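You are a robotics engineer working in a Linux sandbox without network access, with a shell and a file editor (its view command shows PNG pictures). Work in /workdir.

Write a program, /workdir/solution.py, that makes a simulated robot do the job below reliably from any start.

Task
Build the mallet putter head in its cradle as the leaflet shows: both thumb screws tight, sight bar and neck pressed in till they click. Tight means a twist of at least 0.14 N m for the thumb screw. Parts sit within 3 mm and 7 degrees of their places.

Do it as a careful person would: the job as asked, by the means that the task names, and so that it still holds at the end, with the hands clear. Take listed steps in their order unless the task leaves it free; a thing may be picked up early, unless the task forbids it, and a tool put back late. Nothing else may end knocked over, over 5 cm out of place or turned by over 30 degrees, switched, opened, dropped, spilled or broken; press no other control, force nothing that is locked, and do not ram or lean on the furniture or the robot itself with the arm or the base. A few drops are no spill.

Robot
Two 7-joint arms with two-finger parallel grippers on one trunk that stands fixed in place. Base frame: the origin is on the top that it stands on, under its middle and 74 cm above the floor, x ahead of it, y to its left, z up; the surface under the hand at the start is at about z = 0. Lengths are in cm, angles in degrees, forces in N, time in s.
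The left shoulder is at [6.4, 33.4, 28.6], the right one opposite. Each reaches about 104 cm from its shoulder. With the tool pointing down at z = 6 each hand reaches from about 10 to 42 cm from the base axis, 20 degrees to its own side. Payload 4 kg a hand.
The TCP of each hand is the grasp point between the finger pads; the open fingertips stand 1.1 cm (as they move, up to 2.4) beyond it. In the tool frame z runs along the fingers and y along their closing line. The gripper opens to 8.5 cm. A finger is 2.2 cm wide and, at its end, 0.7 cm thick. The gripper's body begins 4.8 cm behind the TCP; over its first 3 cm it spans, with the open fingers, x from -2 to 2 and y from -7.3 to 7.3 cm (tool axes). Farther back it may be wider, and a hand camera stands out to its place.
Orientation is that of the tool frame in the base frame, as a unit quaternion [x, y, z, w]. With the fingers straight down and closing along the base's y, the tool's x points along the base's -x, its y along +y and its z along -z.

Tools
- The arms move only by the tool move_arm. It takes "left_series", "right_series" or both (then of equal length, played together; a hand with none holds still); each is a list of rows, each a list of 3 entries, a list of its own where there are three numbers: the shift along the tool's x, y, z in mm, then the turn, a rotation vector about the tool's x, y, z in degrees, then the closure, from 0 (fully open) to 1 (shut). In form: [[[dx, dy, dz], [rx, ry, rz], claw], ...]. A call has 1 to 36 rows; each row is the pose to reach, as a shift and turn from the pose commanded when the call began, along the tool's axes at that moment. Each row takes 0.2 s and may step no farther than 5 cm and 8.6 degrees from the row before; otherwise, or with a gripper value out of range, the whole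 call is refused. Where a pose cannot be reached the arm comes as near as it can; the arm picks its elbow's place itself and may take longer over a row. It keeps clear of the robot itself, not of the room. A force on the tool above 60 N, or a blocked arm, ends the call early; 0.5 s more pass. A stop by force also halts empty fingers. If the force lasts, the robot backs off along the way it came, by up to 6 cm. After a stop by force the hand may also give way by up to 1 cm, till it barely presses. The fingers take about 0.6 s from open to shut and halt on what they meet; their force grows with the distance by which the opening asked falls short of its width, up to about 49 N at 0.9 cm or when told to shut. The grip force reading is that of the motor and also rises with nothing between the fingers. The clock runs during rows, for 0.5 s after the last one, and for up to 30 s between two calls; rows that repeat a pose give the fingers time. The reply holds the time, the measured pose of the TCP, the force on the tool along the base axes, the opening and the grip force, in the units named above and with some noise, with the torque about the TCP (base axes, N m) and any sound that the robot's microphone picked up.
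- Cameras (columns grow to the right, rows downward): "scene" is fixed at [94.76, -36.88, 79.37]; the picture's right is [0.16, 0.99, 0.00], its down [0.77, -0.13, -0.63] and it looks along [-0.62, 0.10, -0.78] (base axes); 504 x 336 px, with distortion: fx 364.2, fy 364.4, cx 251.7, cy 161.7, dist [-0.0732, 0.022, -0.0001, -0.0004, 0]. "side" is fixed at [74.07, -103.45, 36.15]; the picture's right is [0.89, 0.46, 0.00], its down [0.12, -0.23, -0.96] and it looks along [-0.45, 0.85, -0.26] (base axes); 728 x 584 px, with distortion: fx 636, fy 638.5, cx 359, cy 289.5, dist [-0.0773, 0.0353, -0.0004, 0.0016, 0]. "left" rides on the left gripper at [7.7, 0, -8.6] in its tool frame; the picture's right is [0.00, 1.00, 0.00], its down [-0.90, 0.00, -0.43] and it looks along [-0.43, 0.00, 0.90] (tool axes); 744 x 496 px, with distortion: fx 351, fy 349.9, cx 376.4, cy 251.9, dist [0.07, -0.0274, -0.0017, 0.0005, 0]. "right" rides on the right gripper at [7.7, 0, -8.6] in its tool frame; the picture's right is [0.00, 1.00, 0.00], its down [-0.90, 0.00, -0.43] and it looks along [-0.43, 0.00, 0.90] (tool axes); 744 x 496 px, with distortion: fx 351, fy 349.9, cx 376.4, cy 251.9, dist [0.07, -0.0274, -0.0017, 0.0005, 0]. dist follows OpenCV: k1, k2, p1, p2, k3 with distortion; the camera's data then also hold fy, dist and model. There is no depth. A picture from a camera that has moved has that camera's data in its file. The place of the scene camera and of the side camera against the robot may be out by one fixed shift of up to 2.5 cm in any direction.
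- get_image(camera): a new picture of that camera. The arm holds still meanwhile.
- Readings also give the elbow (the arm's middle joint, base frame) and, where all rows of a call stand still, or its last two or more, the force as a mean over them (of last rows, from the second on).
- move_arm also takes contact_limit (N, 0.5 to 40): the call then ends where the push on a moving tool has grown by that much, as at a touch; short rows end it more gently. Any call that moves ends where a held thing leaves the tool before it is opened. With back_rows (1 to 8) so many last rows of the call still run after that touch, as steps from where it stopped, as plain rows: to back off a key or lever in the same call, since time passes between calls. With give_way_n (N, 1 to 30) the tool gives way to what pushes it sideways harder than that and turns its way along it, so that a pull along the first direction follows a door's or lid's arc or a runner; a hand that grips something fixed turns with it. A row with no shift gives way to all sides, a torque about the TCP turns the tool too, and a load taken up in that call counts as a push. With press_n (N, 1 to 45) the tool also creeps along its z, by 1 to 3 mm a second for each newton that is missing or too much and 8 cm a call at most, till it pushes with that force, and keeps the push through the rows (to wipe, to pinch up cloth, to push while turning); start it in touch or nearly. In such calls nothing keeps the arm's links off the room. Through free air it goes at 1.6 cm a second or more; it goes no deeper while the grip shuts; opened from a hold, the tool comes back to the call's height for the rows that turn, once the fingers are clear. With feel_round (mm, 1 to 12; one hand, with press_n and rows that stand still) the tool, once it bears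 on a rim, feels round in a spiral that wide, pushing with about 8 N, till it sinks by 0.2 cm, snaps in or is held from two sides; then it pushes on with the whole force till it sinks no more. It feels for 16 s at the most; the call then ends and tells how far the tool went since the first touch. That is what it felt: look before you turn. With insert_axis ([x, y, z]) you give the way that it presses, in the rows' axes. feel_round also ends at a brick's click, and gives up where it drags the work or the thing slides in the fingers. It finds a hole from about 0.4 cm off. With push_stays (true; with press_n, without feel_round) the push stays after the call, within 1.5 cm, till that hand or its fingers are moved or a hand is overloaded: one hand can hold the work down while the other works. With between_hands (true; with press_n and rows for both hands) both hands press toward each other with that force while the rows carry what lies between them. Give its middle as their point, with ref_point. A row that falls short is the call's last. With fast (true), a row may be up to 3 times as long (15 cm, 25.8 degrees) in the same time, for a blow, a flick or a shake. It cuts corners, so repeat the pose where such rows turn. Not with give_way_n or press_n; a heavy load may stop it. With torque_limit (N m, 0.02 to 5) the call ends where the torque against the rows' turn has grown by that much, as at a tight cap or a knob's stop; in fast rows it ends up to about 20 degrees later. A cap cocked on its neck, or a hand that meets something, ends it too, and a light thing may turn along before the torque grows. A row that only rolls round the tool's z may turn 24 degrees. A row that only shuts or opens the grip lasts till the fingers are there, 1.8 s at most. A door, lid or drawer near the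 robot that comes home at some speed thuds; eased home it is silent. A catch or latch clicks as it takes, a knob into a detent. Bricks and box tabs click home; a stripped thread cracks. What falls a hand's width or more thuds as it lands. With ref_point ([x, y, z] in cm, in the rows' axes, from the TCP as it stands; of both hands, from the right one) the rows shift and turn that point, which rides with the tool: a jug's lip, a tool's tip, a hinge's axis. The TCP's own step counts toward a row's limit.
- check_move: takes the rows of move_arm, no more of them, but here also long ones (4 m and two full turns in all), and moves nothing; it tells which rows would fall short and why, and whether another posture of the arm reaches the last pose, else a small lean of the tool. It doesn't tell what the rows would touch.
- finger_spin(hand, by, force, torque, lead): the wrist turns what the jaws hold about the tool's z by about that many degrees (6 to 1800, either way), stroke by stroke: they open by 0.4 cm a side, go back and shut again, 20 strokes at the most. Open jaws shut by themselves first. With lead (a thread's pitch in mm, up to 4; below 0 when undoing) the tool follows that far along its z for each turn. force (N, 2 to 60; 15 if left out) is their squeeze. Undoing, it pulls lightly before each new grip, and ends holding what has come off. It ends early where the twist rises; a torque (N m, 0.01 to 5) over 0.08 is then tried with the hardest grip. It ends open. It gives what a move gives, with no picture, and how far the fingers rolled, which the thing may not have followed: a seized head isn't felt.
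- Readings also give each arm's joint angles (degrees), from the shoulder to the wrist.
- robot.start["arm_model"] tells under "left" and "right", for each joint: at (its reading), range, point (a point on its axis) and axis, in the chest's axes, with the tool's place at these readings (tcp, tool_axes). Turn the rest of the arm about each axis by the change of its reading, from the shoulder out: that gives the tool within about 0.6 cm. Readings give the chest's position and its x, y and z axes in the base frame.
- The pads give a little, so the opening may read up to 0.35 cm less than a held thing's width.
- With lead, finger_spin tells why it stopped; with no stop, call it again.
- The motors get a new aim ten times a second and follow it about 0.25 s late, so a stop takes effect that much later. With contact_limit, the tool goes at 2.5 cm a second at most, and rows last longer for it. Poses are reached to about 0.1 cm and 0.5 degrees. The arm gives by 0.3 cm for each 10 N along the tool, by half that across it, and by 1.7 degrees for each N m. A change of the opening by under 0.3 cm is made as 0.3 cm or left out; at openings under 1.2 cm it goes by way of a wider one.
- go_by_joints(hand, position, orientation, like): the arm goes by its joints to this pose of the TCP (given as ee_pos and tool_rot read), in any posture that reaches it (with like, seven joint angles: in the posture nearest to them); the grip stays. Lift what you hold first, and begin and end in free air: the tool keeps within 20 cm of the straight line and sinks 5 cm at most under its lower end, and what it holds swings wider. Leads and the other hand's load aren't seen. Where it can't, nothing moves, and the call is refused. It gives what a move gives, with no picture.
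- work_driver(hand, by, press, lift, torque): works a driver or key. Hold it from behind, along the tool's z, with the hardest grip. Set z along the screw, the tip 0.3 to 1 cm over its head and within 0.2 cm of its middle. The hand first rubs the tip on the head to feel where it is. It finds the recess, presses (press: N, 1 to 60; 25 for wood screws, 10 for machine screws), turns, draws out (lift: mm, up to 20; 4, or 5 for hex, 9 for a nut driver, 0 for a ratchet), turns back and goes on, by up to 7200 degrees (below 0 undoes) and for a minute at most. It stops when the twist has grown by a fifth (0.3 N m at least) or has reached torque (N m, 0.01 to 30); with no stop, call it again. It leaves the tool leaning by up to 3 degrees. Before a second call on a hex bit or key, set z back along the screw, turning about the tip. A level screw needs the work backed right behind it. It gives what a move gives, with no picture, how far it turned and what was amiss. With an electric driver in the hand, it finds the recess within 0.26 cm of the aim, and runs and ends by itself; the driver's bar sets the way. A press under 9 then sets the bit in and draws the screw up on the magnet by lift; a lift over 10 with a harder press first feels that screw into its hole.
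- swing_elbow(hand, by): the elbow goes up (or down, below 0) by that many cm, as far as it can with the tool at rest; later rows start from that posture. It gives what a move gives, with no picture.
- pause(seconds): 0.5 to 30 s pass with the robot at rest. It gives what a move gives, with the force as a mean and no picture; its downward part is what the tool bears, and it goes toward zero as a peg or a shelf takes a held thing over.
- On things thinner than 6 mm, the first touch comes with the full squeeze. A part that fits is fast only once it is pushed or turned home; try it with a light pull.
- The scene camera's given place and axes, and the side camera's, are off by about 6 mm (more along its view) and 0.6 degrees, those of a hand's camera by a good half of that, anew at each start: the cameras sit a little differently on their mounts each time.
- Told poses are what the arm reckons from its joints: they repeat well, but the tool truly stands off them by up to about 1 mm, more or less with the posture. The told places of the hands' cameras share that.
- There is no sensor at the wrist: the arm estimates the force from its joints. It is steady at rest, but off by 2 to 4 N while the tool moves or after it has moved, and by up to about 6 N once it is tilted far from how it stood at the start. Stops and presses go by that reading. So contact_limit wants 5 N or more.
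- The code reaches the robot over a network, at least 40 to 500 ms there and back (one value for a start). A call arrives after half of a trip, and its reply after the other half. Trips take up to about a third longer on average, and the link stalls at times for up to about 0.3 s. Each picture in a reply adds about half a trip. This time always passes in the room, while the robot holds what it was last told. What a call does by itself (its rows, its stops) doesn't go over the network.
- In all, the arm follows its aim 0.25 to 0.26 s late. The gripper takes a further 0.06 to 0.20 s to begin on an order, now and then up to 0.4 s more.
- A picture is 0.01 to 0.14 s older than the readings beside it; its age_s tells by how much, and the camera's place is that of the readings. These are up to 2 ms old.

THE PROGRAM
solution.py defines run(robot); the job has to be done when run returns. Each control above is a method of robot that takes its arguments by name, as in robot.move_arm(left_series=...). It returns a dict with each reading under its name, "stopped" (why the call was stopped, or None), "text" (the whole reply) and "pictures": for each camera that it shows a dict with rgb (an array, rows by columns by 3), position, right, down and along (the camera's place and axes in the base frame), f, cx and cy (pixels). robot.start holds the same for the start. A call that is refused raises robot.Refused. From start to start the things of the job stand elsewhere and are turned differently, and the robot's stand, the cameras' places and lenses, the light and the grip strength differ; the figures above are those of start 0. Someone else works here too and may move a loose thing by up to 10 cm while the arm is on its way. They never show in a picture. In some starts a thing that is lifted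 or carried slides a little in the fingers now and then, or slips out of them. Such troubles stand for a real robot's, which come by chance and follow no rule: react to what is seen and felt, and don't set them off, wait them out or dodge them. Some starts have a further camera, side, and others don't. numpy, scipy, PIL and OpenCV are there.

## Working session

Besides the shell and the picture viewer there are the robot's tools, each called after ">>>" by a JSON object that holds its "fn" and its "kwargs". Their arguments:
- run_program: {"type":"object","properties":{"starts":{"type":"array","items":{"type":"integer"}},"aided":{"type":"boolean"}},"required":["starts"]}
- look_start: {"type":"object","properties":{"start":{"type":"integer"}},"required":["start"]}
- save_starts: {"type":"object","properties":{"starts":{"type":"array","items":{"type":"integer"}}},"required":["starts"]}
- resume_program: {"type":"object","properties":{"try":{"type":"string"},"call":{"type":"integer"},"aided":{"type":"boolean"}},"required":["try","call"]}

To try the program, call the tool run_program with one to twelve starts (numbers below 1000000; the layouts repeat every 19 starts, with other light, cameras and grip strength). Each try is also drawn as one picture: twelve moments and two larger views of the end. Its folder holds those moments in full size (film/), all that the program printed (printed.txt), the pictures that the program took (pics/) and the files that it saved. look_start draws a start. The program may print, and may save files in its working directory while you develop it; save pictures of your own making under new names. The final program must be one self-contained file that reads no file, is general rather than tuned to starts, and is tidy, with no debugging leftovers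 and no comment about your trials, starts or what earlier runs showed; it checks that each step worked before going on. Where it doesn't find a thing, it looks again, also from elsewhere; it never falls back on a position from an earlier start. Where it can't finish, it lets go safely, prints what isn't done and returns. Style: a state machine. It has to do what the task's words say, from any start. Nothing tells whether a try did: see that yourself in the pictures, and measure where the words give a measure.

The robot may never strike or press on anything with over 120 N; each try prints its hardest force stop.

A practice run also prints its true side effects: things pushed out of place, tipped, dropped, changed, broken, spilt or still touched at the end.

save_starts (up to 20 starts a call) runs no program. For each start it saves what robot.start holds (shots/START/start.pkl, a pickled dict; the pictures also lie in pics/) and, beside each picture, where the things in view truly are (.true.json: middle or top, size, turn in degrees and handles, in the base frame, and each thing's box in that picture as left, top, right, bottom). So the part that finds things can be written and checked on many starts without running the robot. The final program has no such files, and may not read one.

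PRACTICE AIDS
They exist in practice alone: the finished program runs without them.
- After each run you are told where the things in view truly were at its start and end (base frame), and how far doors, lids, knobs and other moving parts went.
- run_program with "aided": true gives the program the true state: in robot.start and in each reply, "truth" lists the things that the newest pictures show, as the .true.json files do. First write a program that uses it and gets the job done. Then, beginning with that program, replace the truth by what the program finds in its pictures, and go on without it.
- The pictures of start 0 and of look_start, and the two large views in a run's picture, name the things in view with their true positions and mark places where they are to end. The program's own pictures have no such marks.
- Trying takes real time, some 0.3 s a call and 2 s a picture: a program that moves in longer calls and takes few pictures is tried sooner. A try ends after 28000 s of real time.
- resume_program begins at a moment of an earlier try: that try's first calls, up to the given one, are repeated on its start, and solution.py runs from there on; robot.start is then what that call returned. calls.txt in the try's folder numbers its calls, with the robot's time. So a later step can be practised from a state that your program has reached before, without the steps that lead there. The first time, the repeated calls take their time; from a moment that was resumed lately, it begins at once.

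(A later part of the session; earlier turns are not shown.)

>>> {"fn": "run_program", "kwargs": {"starts": [127,128,129,130,131,132,133,134,135]}}

```text
start 127: the program ran to its end; ended at 1179 s after 733 calls; force stops 0; side effects: none; picture: runs/037_start127/film.png
truly, at the start (base frame, cm): mallet body middle [14.8, 1.7, 1.3], turned -159.0 degrees; face insert middle [35.0, -29.5, 1.3], turned -94.0 degrees; brass weight middle [43.4, -7.4, 1.1], turned 122.0 degrees; brass weight middle [35.6, -14.7, 2.7], turned -177.0 degrees; red weight middle [26.6, -9.3, 1.9], turned -109.0 degrees; red weight middle [27.8, -13.9, 1.9], turned -158.0 degrees; crown plate middle [25.6, 33.5, 0.9], turned 33.0 degrees; thumb screw middle [21.0, -9.4, 1.0], turned -73.0 degrees; thumb screw middle [40.9, -30.6, 1.0], turned 150.0 degrees; sight bar middle [8.3, -22.5, 0.5], turned -148.0 degrees; putter neck middle [40.1, -9.0, 1.1], turned 140.0 degrees; leaflet middle [57.7, -13.0, 13.3], turned -86.0 degrees; crown rest middle [33.0, 24.4, 0.5], turned -90.0 degrees; parts block middle [30.7, -34.2, 0.7], turned -94.0 degrees; ferrules carton middle [72.0, 35.0, 2.8], turned -93.0 degrees; masking tape middle [70.0, -53.0, 1.3], turned -90.0 degrees
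truly, at the end (base frame, cm): mallet body middle [30.5, -10.0, 2.1], turned -90.0 degrees; face insert middle [25.8, -10.1, 2.3], turned -90.0 degrees; brass weight middle [28.7, -6.0, 2.3], turned 122.0 degrees; brass weight middle [28.7, -14.2, 2.3], turned -179.0 degrees; red weight middle [33.3, -6.9, 2.3], turned -116.0 degrees; red weight middle [33.4, -13.1, 2.3], turned -163.0 degrees; crown plate middle [30.9, -10.1, 3.0], turned -90.0 degrees; thumb screw middle [31.0, -6.7, 3.3], turned -81.0 degrees; thumb screw middle [31.0, -13.3, 3.3], turned 140.0 degrees; sight bar middle [30.9, -10.0, 3.1], turned 90.0 degrees; putter neck middle [26.2, -14.5, 5.6], turned -89.0 degrees; parts block middle [30.7, -34.2, 0.7], turned -94.0 degrees; crown rest middle [33.0, 24.4, 0.5], turned -90.0 degrees
Done: mallet body into the cradle
Done: face insert into its slot
Done: brass weight into the left front pocket
Done: brass weight into the right front pocket
Done: red weight into the left rear pocket
Done: red weight into the right rear pocket
Done: crown plate on to the body
Done: left thumb screw in and tight
Done: right thumb screw in and tight
Done: sight bar pressed in
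neck pressed in: the putter neck does not go down to its place
Done: neck pressed in
The putter head is built.

start 128: the program ran to its end; ended at 1071 s after 613 calls; force stops 0; side effects: none; picture: runs/037_start128/film.png
truly, at the start (base frame, cm): mallet body middle [16.8, 17.2, 1.3], turned 72.0 degrees; face insert middle [33.9, -30.0, 1.3], turned -93.0 degrees; brass weight middle [18.8, -13.5, 1.1], turned 128.0 degrees; brass weight middle [31.1, -8.6, 1.9], turned -75.0 degrees; red weight middle [41.9, -36.1, 1.1], turned -168.0 degrees; red weight middle [38.7, -20.1, 1.1], turned 103.0 degrees; crown plate middle [34.0, 21.3, 1.2], turned 80.0 degrees; thumb screw middle [34.6, -1.7, 1.0], turned 84.0 degrees; thumb screw middle [38.4, -14.6, 1.0], turned 29.0 degrees; sight bar middle [28.3, -19.1, 1.0], turned -93.0 degrees; putter neck middle [16.2, -32.2, 1.1], turned -65.0 degrees; leaflet middle [57.2, -18.8, 13.3], turned -95.0 degrees; parts block middle [29.7, -34.8, 0.7], turned -93.0 degrees; masking tape middle [70.0, -53.0, 1.3], turned -90.0 degrees; mug middle [58.0, -73.0, 4.8], turned -50.0 degrees; crown rest middle [34.1, 28.6, 0.5], turned -114.0 degrees
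truly, at the end (base frame, cm): mallet body middle [30.5, -10.0, 2.1], turned -90.0 degrees; face insert middle [25.8, -10.1, 2.3], turned -89.0 degrees; brass weight middle [28.7, -6.0, 2.3], turned 130.0 degrees; brass weight middle [28.8, -14.2, 2.3], turned -77.0 degrees; red weight middle [33.4, -13.1, 2.3], turned -172.0 degrees; red weight middle [33.3, -6.9, 2.3], turned 102.0 degrees; crown plate middle [30.9, -10.0, 3.0], turned -89.0 degrees; thumb screw middle [31.0, -6.7, 3.3], turned 61.0 degrees; thumb screw middle [31.0, -13.3, 3.3], turned 21.0 degrees; sight bar middle [30.9, -10.0, 3.1], turned -89.0 degrees; putter neck middle [26.2, -14.5, 5.6], turned -91.0 degrees; parts block middle [29.7, -34.8, 0.7], turned -92.0 degrees; crown rest middle [34.1, 28.6, 0.5], turned -114.0 degrees
Done: mallet body into the cradle
Done: face insert into its slot
Done: brass weight into the left front pocket
Done: brass weight into the right front pocket
Done: red weight into the left rear pocket
Done: red weight into the right rear pocket
Done: crown plate on to the body
Done: left thumb screw in and tight
Done: right thumb screw in and tight
Done: sight bar pressed in
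Done: neck pressed in
The putter head is built.

start 129: the program ran to its end; ended at 960 s after 603 calls; force stops 0; side effects: none; picture: runs/037_start129/film.png
truly, at the start (base frame, cm): mallet body middle [21.3, -9.9, 1.3], turned -144.0 degrees; face insert middle [47.2, -36.4, 1.3], turned -31.0 degrees; brass weight middle [38.0, -17.5, 1.9], turned -134.0 degrees; brass weight middle [35.1, -35.7, 1.1], turned 33.0 degrees; red weight middle [34.4, -19.3, 1.9], turned 61.0 degrees; red weight middle [26.5, -17.8, 1.1], turned 127.0 degrees; crown plate middle [18.8, 20.6, 0.4], turned 120.0 degrees; thumb screw middle [17.5, -22.7, 1.0], turned 158.0 degrees; thumb screw middle [38.5, -30.5, 1.0], turned -90.0 degrees; sight bar middle [42.7, -23.5, 2.1], turned 161.0 degrees; putter neck middle [55.3, -28.7, 1.1], turned 148.0 degrees; leaflet middle [58.8, -4.0, 13.3], turned -52.0 degrees; parts block middle [49.3, -42.4, 0.7], turned -31.0 degrees; crown rest middle [13.0, 5.2, 0.5], turned -45.0 degrees
truly, at the end (base frame, cm): mallet body middle [35.7, -20.8, 2.1], turned -44.0 degrees; face insert middle [32.4, -24.1, 2.3], turned -44.0 degrees; brass weight middle [37.4, -24.9, 2.3], turned -121.0 degrees; brass weight middle [31.5, -19.2, 2.3], turned 34.0 degrees; red weight middle [39.9, -20.9, 2.3], turned 61.0 degrees; red weight middle [35.4, -16.6, 2.3], turned 126.0 degrees; crown plate middle [35.9, -20.5, 3.0], turned -44.0 degrees; thumb screw middle [38.4, -22.7, 3.3], turned 151.0 degrees; thumb screw middle [33.7, -18.1, 3.3], turned -96.0 degrees; sight bar middle [36.0, -20.5, 3.1], turned 136.0 degrees; putter neck middle [35.8, -27.0, 5.6], turned -43.0 degrees; ferrules carton middle [33.2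, 40.3, 2.8], turned -48.0 degrees; parts block middle [49.3, -42.4, 0.7], turned -31.0 degrees; crown rest middle [13.0, 5.2, 0.5], turned -45.0 degrees; lead tape carton middle [21.9, 50.2, 2.8], turned -41.0 degrees; leaflet middle [58.8, -4.0, 13.3], turned -52.0 degrees
Done: mallet body into the cradle
Done: face insert into its slot
Done: brass weight into the left front pocket
Done: brass weight into the right front pocket
Done: red weight into the left rear pocket
Done: red weight into the right rear pocket
Done: crown plate on to the body
Done: left thumb screw in and tight
Done: right thumb screw in and tight
Done: sight bar pressed in
Done: neck pressed in
The putter head is built.

start 130: the program ran to its end; ended at 1272 s after 712 calls; force stops 0; side effects: none; picture: runs/037_start130/film.png
truly, at the start (base frame, cm): mallet body middle [16.5, -2.7, 1.3], turned 65.0 degrees; face insert middle [43.8, -24.1, 1.3], turned -45.0 degrees; brass weight middle [33.2, -22.3, 0.9], turned -37.0 degrees; brass weight middle [23.3, -13.4, 1.9], turned -154.0 degrees; red weight middle [27.9, -26.2, 1.1], turned -65.0 degrees; red weight middle [49.9, -22.2, 1.1], turned -128.0 degrees; crown plate middle [27.3, 16.6, 0.4], turned 137.0 degrees; thumb screw middle [34.9, -38.6, 1.0], turned -82.0 degrees; thumb screw middle [46.6, -12.9, 1.0], turned -20.0 degrees; sight bar middle [36.8, -14.7, 2.1], turned 149.0 degrees; putter neck middle [31.6, -0.7, 1.1], turned 164.0 degrees; leaflet middle [53.3, -0.5, 13.3], turned -45.0 degrees; parts block middle [44.5, -30.4, 0.7], turned -45.0 degrees
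truly, at the end (base frame, cm): mallet body middle [28.7, -13.8, 2.1], turned -45.0 degrees; face insert middle [25.5, -17.2, 2.3], turned -45.0 degrees; brass weight middle [30.4, -17.9, 2.3], turned -170.0 degrees; brass weight middle [24.6, -12.2, 2.3], turned -146.0 degrees; red weight middle [28.5, -9.6, 2.3], turned -68.0 degrees; red weight middle [32.9, -14.0, 2.3], turned -125.0 degrees; crown plate middle [29.0, -13.5, 3.0], turned -45.0 degrees; thumb screw middle [31.4, -15.8, 3.3], turned -103.0 degrees; thumb screw middle [26.7, -11.1, 3.3], turned -7.0 degrees; sight bar middle [29.0, -13.5, 3.1], turned 136.0 degrees; putter neck middle [28.8, -20.0, 5.6], turned -45.0 degrees; leaflet middle [53.3, -0.5, 13.3], turned -45.0 degrees; parts block middle [44.6, -30.5, 0.7], turned -45.0 degrees; ferrules carton middle [26.2, 47.4, 2.8], turned -48.0 degrees; crown rest middle [5.9, 12.3, 0.5], turned -45.0 degrees
mallet body into the cradle: the brass weight slipped out of the fingers
Done: mallet body into the cradle
face insert into its slot: the face insert slipped out of the fingers
Done: face insert into its slot
Done: brass weight into the left front pocket
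brass weight into the right front pocket: no grip found for the brass weight
brass weight into the right front pocket: no grip found for the brass weight
Done: brass weight into the right front pocket
Done: red weight into the left rear pocket
Done: red weight into the right rear pocket
Done: crown plate on to the body
Done: left thumb screw in and tight
Done: right thumb screw in and tight
Done: sight bar pressed in
Done: neck pressed in
The putter head is built.

start 131: the program ran to its end; ended at 984 s after 648 calls; force stops 0; side effects: none; picture: runs/037_start131/film.png
truly, at the start (base frame, cm): mallet body middle [11.9, 2.8, 1.3], turned 96.0 degrees; face insert middle [33.3, -27.2, 1.3], turned -88.0 degrees; brass weight middle [20.1, -15.5, 1.1], turned -139.0 degrees; brass weight middle [43.9, -33.9, 1.1], turned 139.0 degrees; red weight middle [40.7, -42.8, 1.1], turned -21.0 degrees; red weight middle [34.6, -0.9, 0.9], turned -81.0 degrees; crown plate middle [23.8, 25.2, 1.0], turned -170.0 degrees; thumb screw middle [41.2, -11.6, 1.0], turned 109.0 degrees; thumb screw middle [38.7, -18.4, 1.0], turned -97.0 degrees; sight bar middle [17.5, -38.0, 0.5], turned 141.0 degrees; putter neck middle [11.8, -13.5, 1.1], turned 163.0 degrees; leaflet middle [55.6, -3.3, 13.3], turned -95.0 degrees; parts block middle [29.4, -32.3, 0.7], turned -88.0 degrees; masking tape middle [70.0, -53.0, 1.3], turned -90.0 degrees; mug middle [58.0, -73.0, 4.8], turned -50.0 degrees
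truly, at the end (base frame, cm): mallet body middle [30.4, -9.9, 2.1], turned -90.0 degrees; face insert middle [25.8, -9.9, 2.3], turned -91.0 degrees; brass weight middle [28.7, -5.8, 2.3], turned -141.0 degrees; brass weight middle [28.6, -14.0, 2.3], turned 135.0 degrees; red weight middle [33.2, -13.0, 2.3], turned -17.0 degrees; red weight middle [33.2, -6.8, 2.3], turned 173.0 degrees; crown plate middle [30.8, -9.9, 3.0], turned -90.0 degrees; thumb screw middle [30.9, -13.2, 3.3], turned 106.0 degrees; thumb screw middle [31.0, -6.6, 3.3], turned -99.0 degrees; sight bar middle [30.8, -9.9, 3.1], turned -91.0 degrees; putter neck middle [26.1, -14.3, 5.6], turned -89.0 degrees; parts block middle [29.4, -32.3, 0.7], turned -88.0 degrees; crown rest middle [32.9, 24.5, 0.5], turned -90.0 degrees
Done: mallet body into the cradle
Done: face insert into its slot
Done: brass weight into the left front pocket
Done: brass weight into the right front pocket
Done: red weight into the left rear pocket
Done: red weight into the right rear pocket
Done: crown plate on to the body
Done: left thumb screw in and tight
Done: right thumb screw in and tight
Done: sight bar pressed in
Done: neck pressed in
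The putter head is built.

start 132: the program ran to its end; ended at 974 s after 636 calls; force stops 0; side effects: none; picture: runs/037_start132/film.png
truly, at the start (base frame, cm): mallet body middle [18.7, 2.6, 1.3], turned 15.0 degrees; face insert middle [29.3, -38.7, 1.3], turned -100.0 degrees; brass weight middle [35.1, -20.3, 1.1], turned 135.0 degrees; brass weight middle [36.2, -40.1, 1.1], turned 31.0 degrees; red weight middle [21.0, -24.6, 1.1], turned -145.0 degrees; red weight middle [24.2, -17.9, 1.9], turned 24.0 degrees; crown plate middle [7.4, 18.1, 0.4], turned -46.0 degrees; thumb screw middle [35.7, -5.7, 1.0], turned 175.0 degrees; thumb screw middle [37.2, -30.1, 1.0], turned -35.0 degrees; sight bar middle [11.7, -12.6, 0.5], turned 41.0 degrees; putter neck middle [32.6, -26.2, 1.1], turned 170.0 degrees; leaflet middle [52.3, -17.2, 13.3], turned -94.0 degrees; mug middle [53.0, -78.0, 4.8], turned -50.0 degrees; masking tape middle [65.0, -58.0, 1.3], turned -90.0 degrees; parts block middle [24.5, -42.9, 0.7], turned -100.0 degrees; shaft shims carton middle [67.0, -75.0, 2.8], turned -95.0 degrees
truly, at the end (base frame, cm): mallet body middle [25.5, -15.1, 2.1], turned -90.0 degrees; face insert middle [20.8, -15.1, 2.3], turned -90.0 degrees; brass weight middle [23.8, -19.2, 2.3], turned 135.0 degrees; brass weight middle [23.7, -11.0, 2.3], turned 36.0 degrees; red weight middle [28.3, -12.0, 2.3], turned -141.0 degrees; red weight middle [28.4, -18.2, 2.3], turned 35.0 degrees; crown plate middle [25.9, -15.1, 3.0], turned -90.0 degrees; thumb screw middle [26.0, -18.4, 3.3], turned 162.0 degrees; thumb screw middle [26.0, -11.8, 3.3], turned -18.0 degrees; sight bar middle [25.9, -15.1, 3.1], turned 90.0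 degrees; putter neck middle [21.2, -19.5, 5.6], turned -91.0 degrees; parts block middle [24.5, -42.8, 0.7], turned -100.0 degrees; crown rest middle [27.9, 19.5, 0.5], turned -90.0 degrees
mallet body into the cradle: the jaws have shut to 0.00 cm, but not on the red weight as meant
mallet body into the cradle: the red weight is not where it was seen
mallet body into the cradle: the mallet body slipped out of the fingers
Done: mallet body into the cradle
Done: face insert into its slot
Done: brass weight into the left front pocket
Done: brass weight into the right front pocket
Done: red weight into the left rear pocket
Done: red weight into the right rear pocket
Done: crown plate on to the body
Done: left thumb screw in and tight
Done: right thumb screw in and tight
Done: sight bar pressed in
Done: neck pressed in
The putter head is built.

start 133: the program ran to its end; ended at 1182 s after 679 calls; force stops 0; side effects: none; picture: runs/037_start133/film.png
truly, at the start (base frame, cm): mallet body middle [18.6, -18.5, 1.3], turned 90.0 degrees; face insert middle [48.1, -28.7, 1.3], turned -45.0 degrees; brass weight middle [34.7, -22.2, 1.9], turned 34.0 degrees; brass weight middle [29.2, -23.6, 2.7], turned 97.0 degrees; red weight middle [67.2, -38.6, 1.1], turned 92.0 degrees; red weight middle [38.9, -12.2, 1.1], turned -117.0 degrees; crown plate middle [25.8, 9.2, 1.2], turned 137.0 degrees; thumb screw middle [34.8, -31.6, 1.0], turned -32.0 degrees; thumb screw middle [31.7, -37.8, 1.0], turned -50.0 degrees; sight bar middle [34.7, -52.6, 0.5], turned 68.0 degrees; putter neck middle [23.3, -38.2, 1.1], turned 163.0 degrees; leaflet middle [61.2, -6.2, 13.3], turned -32.0 degrees; parts block middle [48.9, -35.1, 0.7], turned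 -45.0 degrees; crown rest middle [22.0, 5.0, 0.5], turned -59.0 degrees
truly, at the end (base frame, cm): mallet body middle [35.7, -20.9, 2.1], turned -45.0 degrees; face insert middle [32.4, -24.3, 2.3], turned -45.0 degrees; brass weight middle [31.6, -19.3, 2.3], turned 34.0 degrees; brass weight middle [37.3, -25.2, 2.3], turned 102.0 degrees; red weight middle [39.8, -21.2, 2.3], turned 99.0 degrees; red weight middle [35.5, -16.8, 2.3], turned -107.0 degrees; crown plate middle [36.0, -20.6, 3.0], turned -45.0 degrees; thumb screw middle [38.4, -22.9, 3.3], turned -115.0 degrees; thumb screw middle [33.7, -18.3, 3.3], turned -62.0 degrees; sight bar middle [36.0, -20.7, 3.1], turned 135.0 degrees; putter neck middle [35.7, -27.1, 5.6], turned -45.0 degrees; ferrules carton middle [33.2, 40.3, 2.8], turned -48.0 degrees; crown rest middle [22.0, 5.0, 0.5], turned -59.0 degrees; parts block middle [48.8, -35.2, 0.7], turned -45.0 degrees; lead tape carton middle [21.9, 50.2, 2.8], turned -41.0 degrees
Done: mallet body into the cradle
face insert into its slot: the face insert slipped out of the fingers
Done: face insert into its slot
Done: brass weight into the left front pocket
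Done: brass weight into the right front pocket
Done: red weight into the left rear pocket
red weight into the right rear pocket: the jaws have shut to 0.00 cm, but not on the red weight as meant
red weight into the right rear pocket: the red weight is not where it was seen
Done: red weight into the right rear pocket
Done: crown plate on to the body
Done: left thumb screw in and tight
Done: right thumb screw in and tight
Done: sight bar pressed in
Done: neck pressed in
The putter head is built.

start 134: the program ran to its end; ended at 1058 s after 679 calls; force stops 0; side effects: none; picture: runs/037_start134/film.png
truly, at the start (base frame, cm): mallet body middle [30.7, 15.5, 1.3], turned -97.0 degrees; face insert middle [29.6, -20.6, 1.3], turned -91.0 degrees; brass weight middle [13.2, -15.0, 1.1], turned -172.0 degrees; brass weight middle [26.7, -8.8, 1.7], turned 14.0 degrees; red weight middle [35.2, -21.2, 1.1], turned -132.0 degrees; red weight middle [20.5, -10.6, 2.7], turned 93.0 degrees; crown plate middle [37.8, 38.7, 0.4], turned -127.0 degrees; thumb screw middle [13.9, 8.8, 1.0], turned -89.0 degrees; thumb screw middle [37.0, -8.7, 1.0], turned 134.0 degrees; sight bar middle [32.5, -42.3, 0.5], turned -169.0 degrees; putter neck middle [6.8, -14.9, 1.1], turned -21.0 degrees; leaflet middle [52.8, 2.4, 13.3], turned -82.0 degrees; ferrules carton middle [67.0, 40.0, 2.8], turned -93.0 degrees; crown rest middle [27.9, 29.5, 0.5], turned -90.0 degrees; parts block middle [25.5, -25.6, 0.7], turned -91.0 degrees; masking tape middle [65.0, -48.0, 1.3], turned -90.0 degrees
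truly, at the end (base frame, cm): mallet body middle [25.4, -5.0, 2.1], turned -90.0 degrees; face insert middle [20.7, -5.1, 2.3], turned -90.0 degrees; brass weight middle [23.6, -1.0, 2.3], turned -170.0 degrees; brass weight middle [23.7, -9.2, 2.3], turned 68.0 degrees; red weight middle [28.2, -1.9, 2.3], turned -133.0 degrees; red weight middle [28.2, -8.1, 2.3], turned 89.0 degrees; crown plate middle [25.8, -5.0, 3.0], turned -89.0 degrees; thumb screw middle [26.0, -8.3, 3.3], turned -99.0 degrees; thumb screw middle [25.9, -1.7, 3.3], turned 66.0 degrees; sight bar middle [25.8, -5.0, 3.1], turned -89.0 degrees; putter neck middle [21.1, -9.5, 5.6], turned -89.0 degrees; crown rest middle [27.9, 29.5, 0.5], turned -90.0 degrees; parts block middle [25.5, -25.6, 0.7], turned -91.0 degrees; mug middle [53.0, -68.0, 4.8], turned -50.0 degrees
Done: mallet body into the cradle
Done: face insert into its slot
Done: brass weight into the left front pocket
Done: brass weight into the right front pocket
Done: red weight into the left rear pocket
Done: red weight into the right rear pocket
Done: crown plate on to the body
Done: left thumb screw in and tight
Done: right thumb screw in and tight
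Done: sight bar pressed in
Done: neck pressed in
The putter head is built.

start 135: the program ran to its end; ended at 1559 s after 885 calls; force stops 0; side effects: none; picture: runs/037_start135/film.png
truly, at the start (base frame, cm): mallet body middle [14.5, -12.7, 1.3], turned -121.0 degrees; face insert middle [32.4, -42.1, 1.3], turned -87.0 degrees; brass weight middle [27.8, -10.2, 1.1], turned 24.0 degrees; brass weight middle [18.7, -43.5, 1.1], turned 75.0 degrees; red weight middle [36.7, -30.0, 1.1], turned 86.0 degrees; red weight middle [18.6, -25.7, 1.1], turned -71.0 degrees; crown plate middle [34.1, 24.1, 1.0], turned 151.0 degrees; thumb screw middle [36.6, -33.9, 1.0], turned -1.0 degrees; thumb screw middle [38.5, -9.8, 1.0], turned 149.0 degrees; sight bar middle [26.7, -25.2, 2.1], turned 11.0 degrees; putter neck middle [40.0, -21.3, 1.1], turned 139.0 degrees; crown rest middle [32.9, 14.5, 0.5], turned -90.0 degrees; leaflet middle [56.4, -22.6, 13.3], turned -95.0 degrees; parts block middle [28.6, -47.2, 0.7], turned -87.0 degrees
truly, at the end (base frame, cm): mallet body middle [30.5, -20.1, 2.1], turned -90.0 degrees; face insert middle [25.8, -20.1, 2.3], turned 90.0 degrees; brass weight middle [28.7, -16.0, 2.3], turned -8.0 degrees; brass weight middle [28.7, -24.2, 2.3], turned 116.0 degrees; red weight middle [33.3, -23.2, 2.3], turned 88.0 degrees; red weight middle [33.3, -17.0, 2.3], turned -75.0 degrees; crown plate middle [30.9, -20.0, 3.0], turned -90.0 degrees; thumb screw middle [31.0, -23.4, 3.3], turned -15.0 degrees; thumb screw middle [31.0, -16.8, 3.3], turned 142.0 degrees; sight bar middle [30.9, -20.1, 3.1], turned -90.0 degrees; putter neck middle [40.0, -21.3, 1.1], turned 139.0 degrees; parts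 block middle [28.6, -47.2, 0.7], turned -87.0 degrees; leaflet middle [56.4, -22.6, 13.3], turned -95.0 degrees
mallet body into the cradle: the mallet body slipped out of the fingers
mallet body into the cradle: the mallet body is not in its seat
Done: mallet body into the cradle
Done: face insert into its slot
Done: brass weight into the left front pocket
Done: brass weight into the right front pocket
Done: red weight into the left rear pocket
Done: red weight into the right rear pocket
Done: crown plate on to the body
Done: left thumb screw in and tight
Done: right thumb screw in and tight
sight bar pressed in: the sight bar slipped out of the fingers
sight bar pressed in: the sight bar is not in its seat
sight bar pressed in: nothing comes out of the body's hollow
sight bar pressed in: the sight bar is not in its seat
sight bar pressed in: the sight bar is not where it was seen
sight bar pressed in: the sight bar is not where it was seen
sight bar pressed in: the sight bar is not where it was seen
sight bar pressed in: the sight bar is not where it was seen
sight bar pressed in: the sight bar is not where it was seen
sight bar pressed in: the sight bar is not where it was seen
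sight bar pressed in: no grip found for the sight bar
sight bar pressed in: the sight bar is not where it was seen
sight bar pressed in: no place from which to see the sight bar
sight bar pressed in: the sight bar is not where it was seen
sight bar pressed in: the sight bar is not where it was seen
sight bar pressed in: the sight bar is not where it was seen
sight bar pressed in: no grip found for the sight bar
Not done: sight bar pressed in; neck pressed in.
```

```bash
cd /workdir; ls runs/037_start135; ls runs/037_start135/pics | wc -l; ls runs/037_start135/pics | tail -5; grep -n "finger_spin" runs/037_start135/calls.txt | tail -2; awk 'NR>=530 && NR<=680' runs/037_start135/calls.txt | cut -c1-150 | head -5; cat dev/rp.py | head -60
```

```text
calls.txt
film
film.png
pics
printed.txt
solution.py
290
927_right.png
933_left.json
933_left.png
941_right.json
941_right.png
456:456 756.1 s finger_spin
457:457 767.5 s finger_spin
530 858.8 s move_arm
531 859.0 s get_image
532 861.2 s check_move
533 865.0 s move_arm
534 865.2 s check_move
"""replay a logged run offline: python3 dev/rp.py RUN CALL -> job object at that call (import use)"""
import sys,os; os.environ['REPLAY']='1'; sys.path.insert(0,'/workdir/dev')
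import pickle,glob,cv2,numpy as np
class End(Exception): pass
def rawlog(run):
    import io
    b=b''.join(open(f,'rb').read() for f in sorted(glob.glob(glob.glob(f'/workdir/runs/{run}*/')[0]+'log.pk*'))); f=io.BytesIO(b); out=[]
    while f.tell()<len(b): out.append(pickle.load(f))
    return out[0] if isinstance(out[0],list) else out
def loadlog(run):
    log=rawlog(run)
    for n,k,r in log:
        for p in (r.get('pictures') or {}).values(): p['rgb']=cv2.imdecode(np.frombuffer(p['rgb'],np.uint8),-1)
    return log
class Replay:
    class Refused(Exception): pass
    def __init__(s,log,upto): s.log=log; s.start=log[0][2]; s.i=0; s.upto=upto
    def __getattr__(s,name):
        def f(**kw):
            s.i+=1
            if s.i>s.upto or s.i>=len(s.log): raise End()
            n,k,r=s.log[s.i]
            if n!=name: print('DIVERGED at',s.i,n,name); raise End()
            return r
        return f
def replay(run,upto,src=None):
    G={}; d=glob.glob(f'/workdir/runs/{run}*/')[0]
    src=src or (d+'solution.py' if os.path.exists(d+'solution.py') else '/workdir/solution.py')
    exec(compile(open(src).read(),src,'exec'),G)
    job=G['Job'](G['Spy'](Replay(loadlog(run),upto)))
    try: job.run()
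    except End: pass
    return G,job
```

View /workdir/runs/037_start135/film.png

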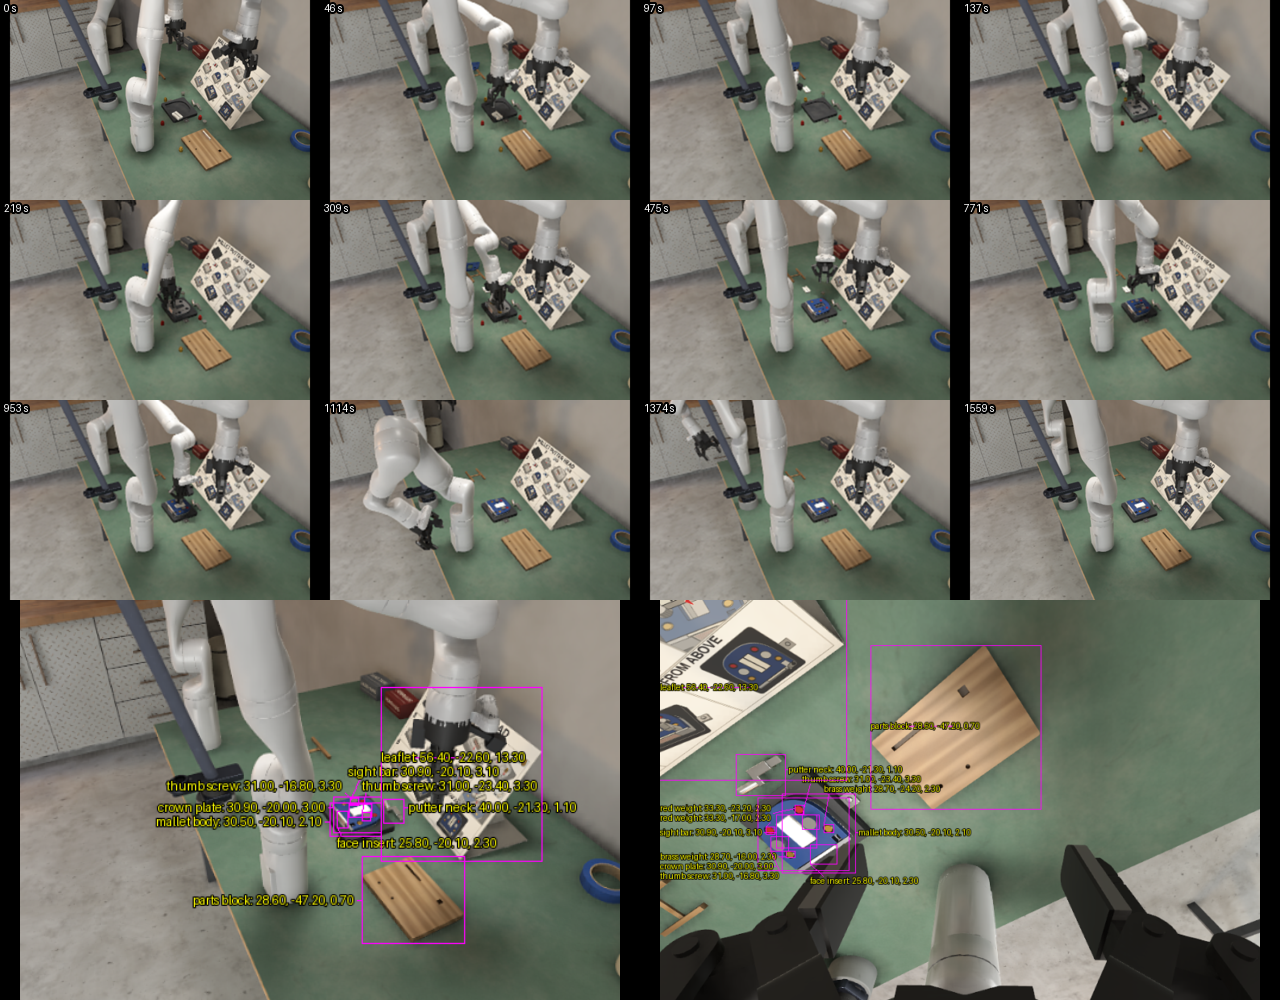

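```bash
cd /workdir; awk '$1>=457 && $1<=680 && /get_image/ {printf "%s(%s) ",$1,$2}' runs/037_start135/calls.txt; echo; ls runs/037_start135/pics/*.png | xargs -n1 basename | awk -F_ '$1>=480 && $1<=720' | tr '\n' ' '; cat dev/mont.py
```

```text
461(771.1) 467(781.5) 473(785.7) 480(795.2) 487(801.4) 493(810.0) 499(820.2) 507(830.1) 511(836.0) 516(840.7) 526(852.0) 531(859.0) 536(866.8) 561(903.2) 573(921.8) 597(960.4) 602(967.7) 605(974.2) 612(985.8) 615(993.0) 618(998.2) 621(1002.5) 629(1016.6) 634(1027.8) 639(1039.3) 645(1050.6) 648(1054.2) 651(1056.5) 654(1059.3) 659(1065.8) 663(1070.2) 669(1082.3) 674(1093.9) 677(1097.6) 
483_right.png 493_right.png 496_right.png 509_right.png 515_left.png 521_left.png 528_left.png 535_left.png 541_left.png 548_left.png 556_left.png 560_left.png 565_left.png 575_left.png 581_left.png 586_left.png 611_left.png 624_left.png 649_left.png 654_left.png 657_left.png 664_left.png 667_left.png 670_left.png 673_left.png 682_right.png 687_right.png 692_right.png 698_right.png 701_right.png 704_right.png 708_right.png 713_right.png 717_right.png import sys
from PIL import Image, ImageDraw
def mont(files,out,cols=2,scale=1.0,crop=None):
    ims=[Image.open(f).convert('RGB') for f in files]
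    if crop: ims=[i.crop(crop) for i in ims]
    w=int(max(i.size[0] for i in ims)*scale); h=int(max(i.size[1] for i in ims)*scale)
    W=Image.new('RGB',(w*cols,h*((len(ims)+cols-1)//cols)))
    for k,(i,f) in enumerate(zip(ims,files)):
        i=i.resize((int(i.size[0]*scale),int(i.size[1]*scale)),Image.LANCZOS)
        ImageDraw.Draw(i).text((3,3),f.split('/')[-1],fill=(255,255,0))
        W.paste(i,((k%cols)*w,(k//cols)*h))
    W.save(out)
if __name__=='__main__':
    a=sys.argv[1:]; crop=None
    if a[0].startswith('c='): crop=tuple(map(int,a[0][2:].split(','))); a=a[1:]
    mont(a[3:],a[0],int(a[1]),float(a[2]),crop)
```

```bash
cd /workdir/runs/037_start135/pics; python3 /workdir/dev/mont.py c=220,100,530,420 /workdir/tmp/x.png 4 1.2 548_left.png 556_left.png 560_left.png 565_left.png 575_left.png 581_left.png 586_left.png 611_left.png 624_left.png 649_left.png 654_left.png 657_left.png
```

```text
(no output)
```

View /workdir/tmp/x.png

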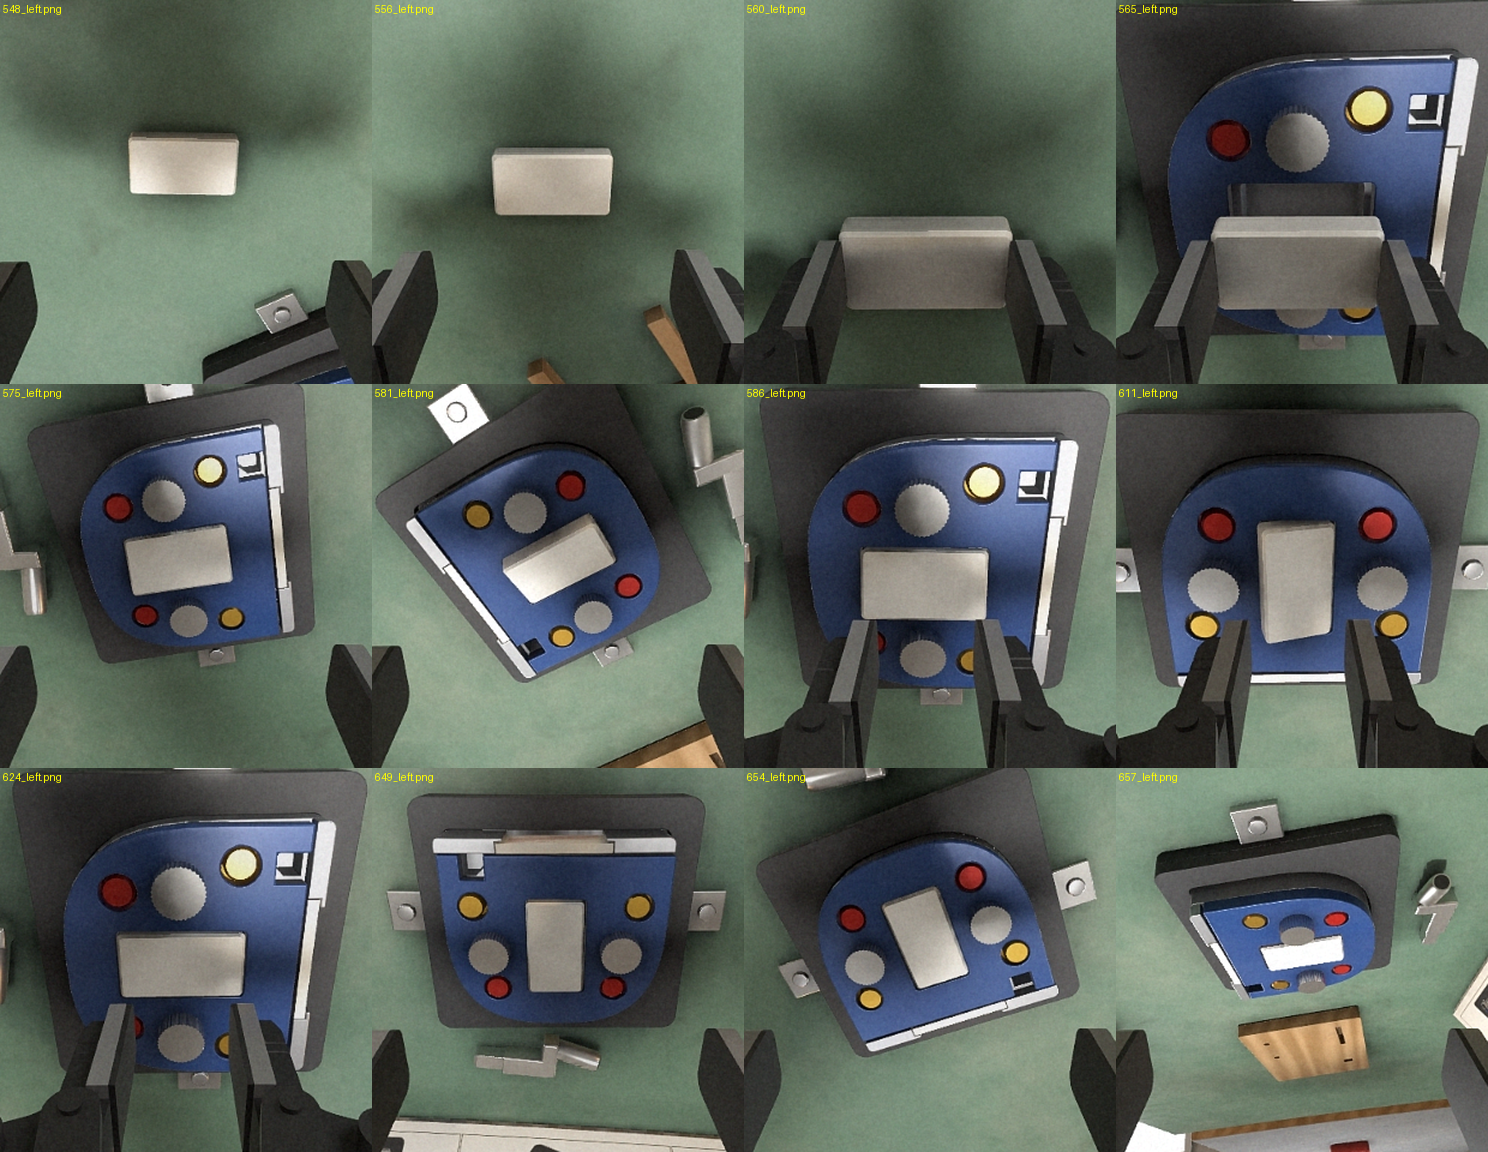

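```bash
cd /workdir/runs/037_start135/pics; ls *.png | head -16 | tr '\n' ' '; python3 /workdir/dev/mont.py c=220,100,530,420 /workdir/tmp/x.png 4 1.2 $(ls *.png | sed -n 7,13p) 515_left.png 521_left.png 528_left.png 535_left.png 541_left.png
```

```text
000_left.png 000_right.png 000_scene.png 000_side.png 008_left.png 014_right.png 020_right.png 029_left.png 033_left.png 040_left.png 049_left.png 054_left.png 066_left.png 073_left.png 082_left.png 090_left.png 
```

View /workdir/tmp/x.png

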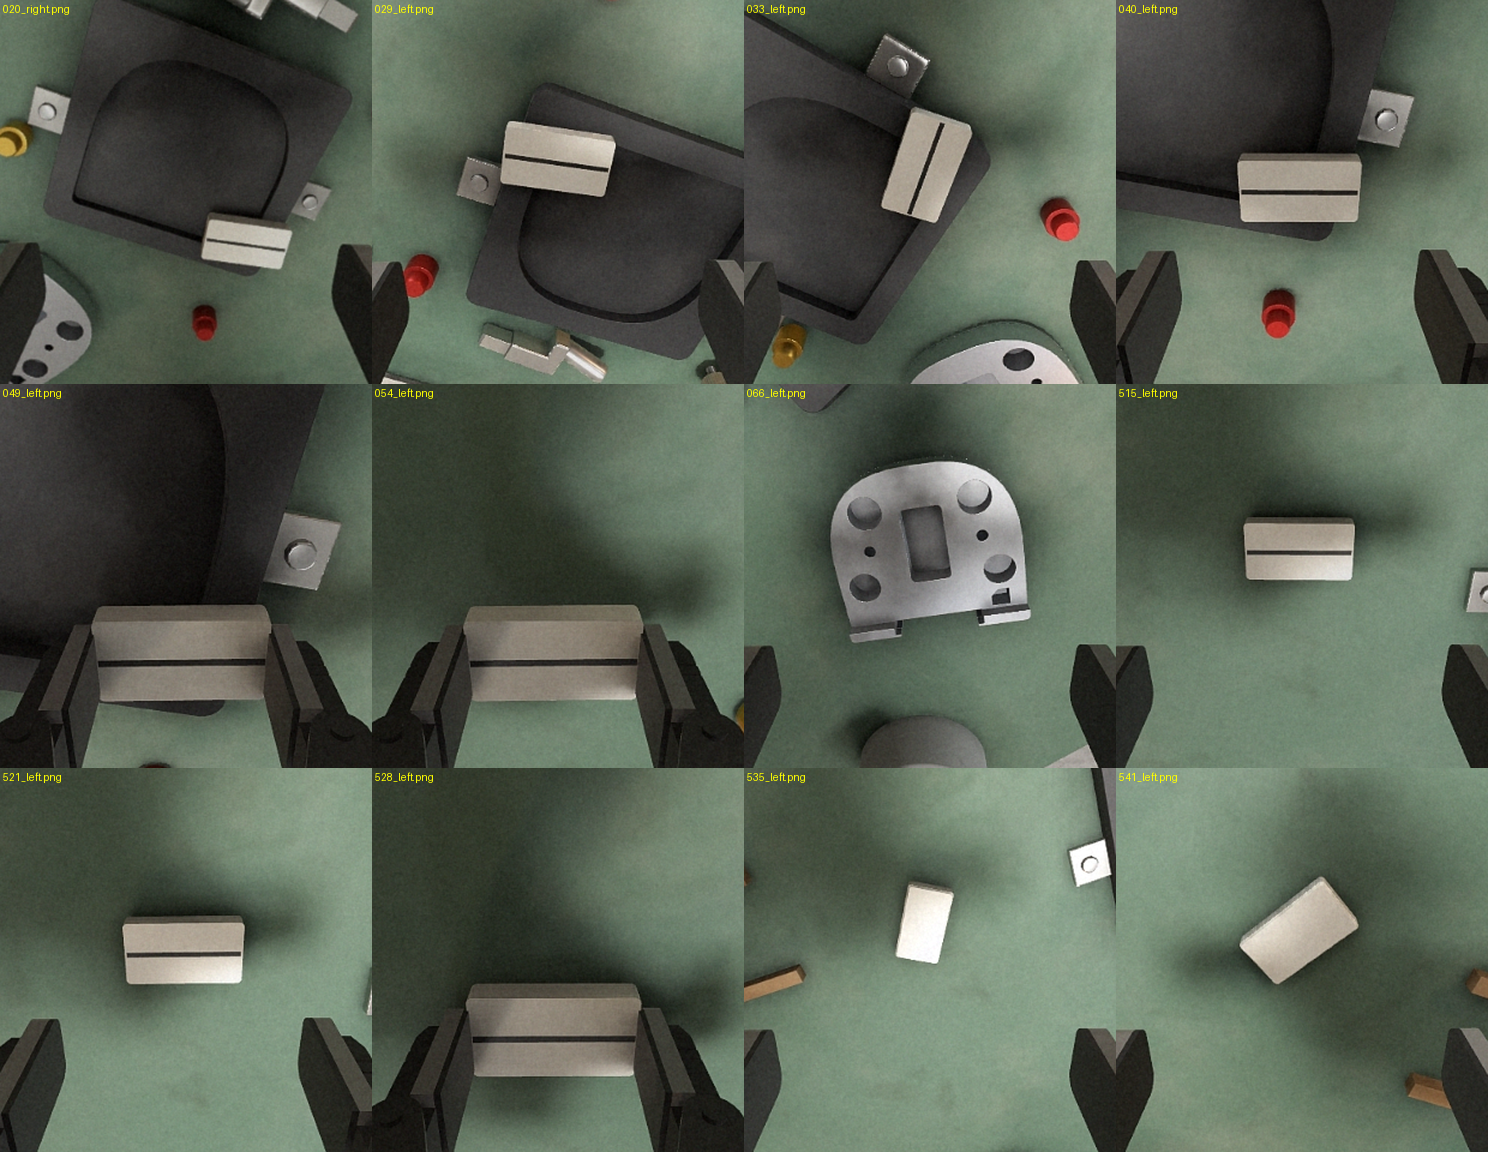

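```bash
cd /workdir; cat runs/037_start135/pics/541_left.json | tr -d ' \n' | cut -c1-700; echo; sed -n 136,300p src/30_view.py
```

```text
{"position":[22.68,-3.19,19.08],"right":[-0.3419,0.9397,-0.0043],"down":[0.8494,0.311,0.4264],"along":[0.4021,0.1421,-0.9045],"f":351.0,"cx":376.4,"cy":251.9,"fy":349.9,"dist":[0.07,-0.0274,-0.0017,0.0005,0],"model":"radial","age_s":0.115}

    def shows(self, pixels, distances=HORIZON):
        column, row = np.moveaxis(np.rint(pixels).astype(int), -1, 0)
        rows, columns = self.free.shape
        return self.free[np.clip(row, 0, rows - 1), np.clip(column, 0, columns - 1)] >= distances

    def share_shown(self, thing):
        return self.shows(self.project(apply(thing.pose, thing.kind.balls[:, :3]))).mean()

    def paint(self, mask, corners, value=1):
        """Fills in the picture of a convex body."""
        corners = corners[apply(inverse(self.pose), corners)[:, 2] > 0.5]
        if len(corners) > 16:
            pixels = self.project(corners)
        elif len(corners) > 2:
            shares = np.linspace(0, 1, 5)[:, None, None, None]
            pixels = self.project(shares * corners + (1 - shares) * corners[:, None]).reshape(-1, 2)
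        else:
            return
        hull = cv2.convexHull(np.rint(pixels * 16).astype(np.int32))
        cv2.fillConvexPoly(mask, hull, value, shift=4)

    def silhouette(self, solid, pose):
        mask = np.zeros(self.rgb.shape[:2], np.uint8)
        for prism in solid.add:
            self.paint(mask, apply(pose, prism.corners))
        for prism in solid.cut:
            if not prism.low:
                self.paint(mask, apply(pose, prism.corners[len(prism.outline):]), 0)
        return mask

    def hidden(self, points, things):
        hidden = np.zeros(len(points), bool)
        for thing in things:
            back = inverse(thing.pose)
            if not hidden.all():
                hidden[~hidden] = thing.solid.hides(apply(back, points[~hidden]), apply(back, self.eye))
        return hidden

    def model_edges(self, solid, pose, others=()):
        """The edges that should show: points of the solid, their pixels, and normals there."""
        points, tangents = solid.visible_edges(apply(inverse(pose), self.eye))
        world = apply(pose, points)
        pixels = self.project(world)
        along = self.project(world + 0.02 * tangents @ pose[:3, :3].T) - pixels
        if solid is PADS:
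            seen = pixels[:, 1] < len(self.rgb) - 4
        else:
            seen = self.shows(pixels, np.linalg.norm(world - self.eye, axis=1))
        seen &= np.linalg.norm(along, axis=1) > 0.05
        seen[seen] = ~self.hidden(world[seen], others)
        along = unit(along[seen])
        return points[seen], pixels[seen], np.c_[along[:, 1], -along[:, 0]]

    def find_edges(self, pixels, normals, reach):
        """The offset to the likeliest edge along each normal, and the strength of that edge."""
        steps = np.arange(-reach - 1.5, reach + 1.51, 0.5)
        line = pixels[:, None] + steps[:, None] * normals[:, None]
        along = normals[:, None, ::-1] * (-1.2, 1.2)
        profile = sum(sample(self.image, line + side * along) for side in (-1, 0, 1)) / 3
        change = profile[:, 2:] - profile[:, :-2]
        grey = change.mean(-1, keepdims=True)
        slope = np.linalg.norm(grey + 2.5 * (change - grey), axis=-1)
        slope /= np.sqrt(profile[:, 1:-1].mean((1, 2))[:, None] / 100 + 0.15)
        left, middle, right = slope[:, :-2], slope[:, 1:-1], slope[:, 2:]
        offsets = steps[2:-2]
        merit = np.where((middle >= left) & (middle > right), middle / (middle + 25), 0)
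        best = np.argmax(merit * np.exp(-0.7 * (offsets / reach) ** 2), axis=1)
        rows = np.arange(len(pixels))
        left, middle, right = left[rows, best], middle[rows, best], right[rows, best]
        fine = 0.25 * (right - left) / np.maximum(2 * middle - left - right, 1e-6)
        return offsets[best] + np.clip(fine, -0.25, 0.25), np.where(merit[rows, best] > 0, middle, 0)

    def match_edges(self, pixels, normals, slack=1.0):
        """From 0 to 1, how clearly the picture has an edge within slack of each pixel."""
        offsets, strength = self.find_edges(pixels, normals, 2 * slack)
        return edge_trust(strength) / (1 + (offsets / slack) ** 4)

    def bears_out(self, thing, others):
        """How well the picture shows the edges of a thing, above all those that the others lack."""
        _, pixels, normals = self.model_edges(thing.solid, thing.pose, others)
        known = np.vstack([self.model_edges(other.solid, other.pose)[1] for other in others])
        weights = 0.1 + (np.linalg.norm(pixels[:, None] - known, axis=-1).min(1, initial=9) > 3)
        return self.match_edges(pixels, normals) @ weights / (weights.sum() + 0.1)


def edge_trust(strength):
    return np.clip((strength - 3) / 12, 0, 1)


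def fit_edges(things, views, spread, reaches, others=(), axes=np.eye(3), lens=None):
    """Moves the things as one body till their edges lie on those of the pictures, and gives for
    each point on these edges how well it then agrees, from 0 to 1.

    spread: how far they may be off along and about the axes.  reaches: how far (pixels) edges are
    sought in each round.  others: things that may hide them.  With a lens, its error is found as
    well, from the things and from the pads of the open hand.
    """
    stiffness = 1 / np.r_[spread, [0.4] * 3 + [0.5] * 3 if lens else [1e-6] * 6] ** 2
    moved = np.zeros(12)
    for reach in reaches:
        found = []
        for view, thing in itertools.product(views, things + [None] * bool(lens)):
            points, pixels, normals = view.model_edges(PADS, view.tool) if thing is None else view.model_edges(
                thing.solid, thing.pose, [other for other in (*things, *others) if other is not thing])
            if len(points) > 3:
                offsets, strength = view.find_edges(pixels, normals, reach)
                found.append((view, thing, points, pixels + offsets[:, None] * normals, normals,
                              edge_trust(strength)))
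        if not found:
            return np.zeros(1)
        trust = np.concatenate([entry[-1] for entry in found])
        for width in (0.6 * reach, 0.4 * reach, 0.25 * reach):
            centre = things[0].centre if things else np.zeros(3)
            rows, gaps = [], []
            for view, thing, points, targets, normals, _ in found:
                world, camera = apply(thing.pose if thing else view.tool, points), view.pose
                local = apply(inverse(camera), world)
                slope = normals * view.focal / local[:, 2:]
                slope = np.c_[slope, -(slope * local[:, :2]).sum(1) / local[:, 2]]
                push = slope @ camera[:3, :3].T * bool(thing)
                rows.append(np.c_[push @ axes, np.radians(cross(world - centre, push)) @ axes,
                                  -slope, -np.radians(cross(local, slope))])
                gaps.append(((targets - view.project(world)) * normals).sum(1))
            rows, gaps = np.vstack(rows), np.concatenate(gaps)
            weights = trust / (1 + (gaps / width) ** 2) ** 2 / (2 * width) ** 2
            step = np.linalg.solve(rows.T @ (rows * weights[:, None]) + np.diag(stiffness),
                                   rows.T @ (weights * gaps) - stiffness * moved)
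            moved += step
            motion = shift(*centre + axes @ step[:3]) @ turn(*axes @ step[3:6]) @ shift(*-centre)
            for thing in things:
                thing.pose = motion @ thing.pose
            if lens:
                lens.error = lens.error @ shift(*step[6:9]) @ turn(*step[9:])
    return trust / (1 + gaps ** 4)


def reaches_for(error, scale):
    """Rounds of an edge fit that may start so many cm off, at so many pixels to the cm."""
    return np.r_[np.geomspace(max(error * scale, 3), 2, 4), 2]


def climb(rate, low, high, scatter):
    """The numbers between low and high that rate best, by a random search that narrows down."""
    generator = np.random.default_rng(0)
    guesses = generator.uniform(low, high, (6000, len(low)))
    for share in (1.0, 0.5, 0.25):
        rates = np.concatenate([rate(batch) for batch in np.split(guesses, 10)])
        best = guesses[np.argsort(-rates)[:60]]
        guesses = np.repeat(best, 25, 0) + share * generator.normal(0, scatter, (1500, len(low)))
    return guesses[np.argmax(rate(guesses))]


def calibrate_by_pads(views):
    """Finds the error of a lens from where it shows the pads of the open hand."""
    view, lens = views[0], views[0].lens
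    lens.mount, lens.error = mean_pose([inverse(each.reading) @ each.told for each in views]), np.eye(4)
    grey = cv2.GaussianBlur(np.log(np.mean([each.image for each in views], (0, 3)) + 6), (0, 0), 1.5)
    slopes = np.dstack(np.gradient(grey)[::-1])
    points, _, normals = view.model_edges(PADS, view.tool)

    def rate(offsets):
        pixels = view.project(apply(view.tool, points) - (offsets @ view.told[:3, :3].T)[:, None])
        return np.sqrt(np.abs((sample(slopes, pixels) * normals).sum(-1))).sum(-1)

    lens.error = shift(*climb(rate, (-1, -1, -1.5), (1, 1, 1.5), (0.06, 0.06, 0.12)))
```

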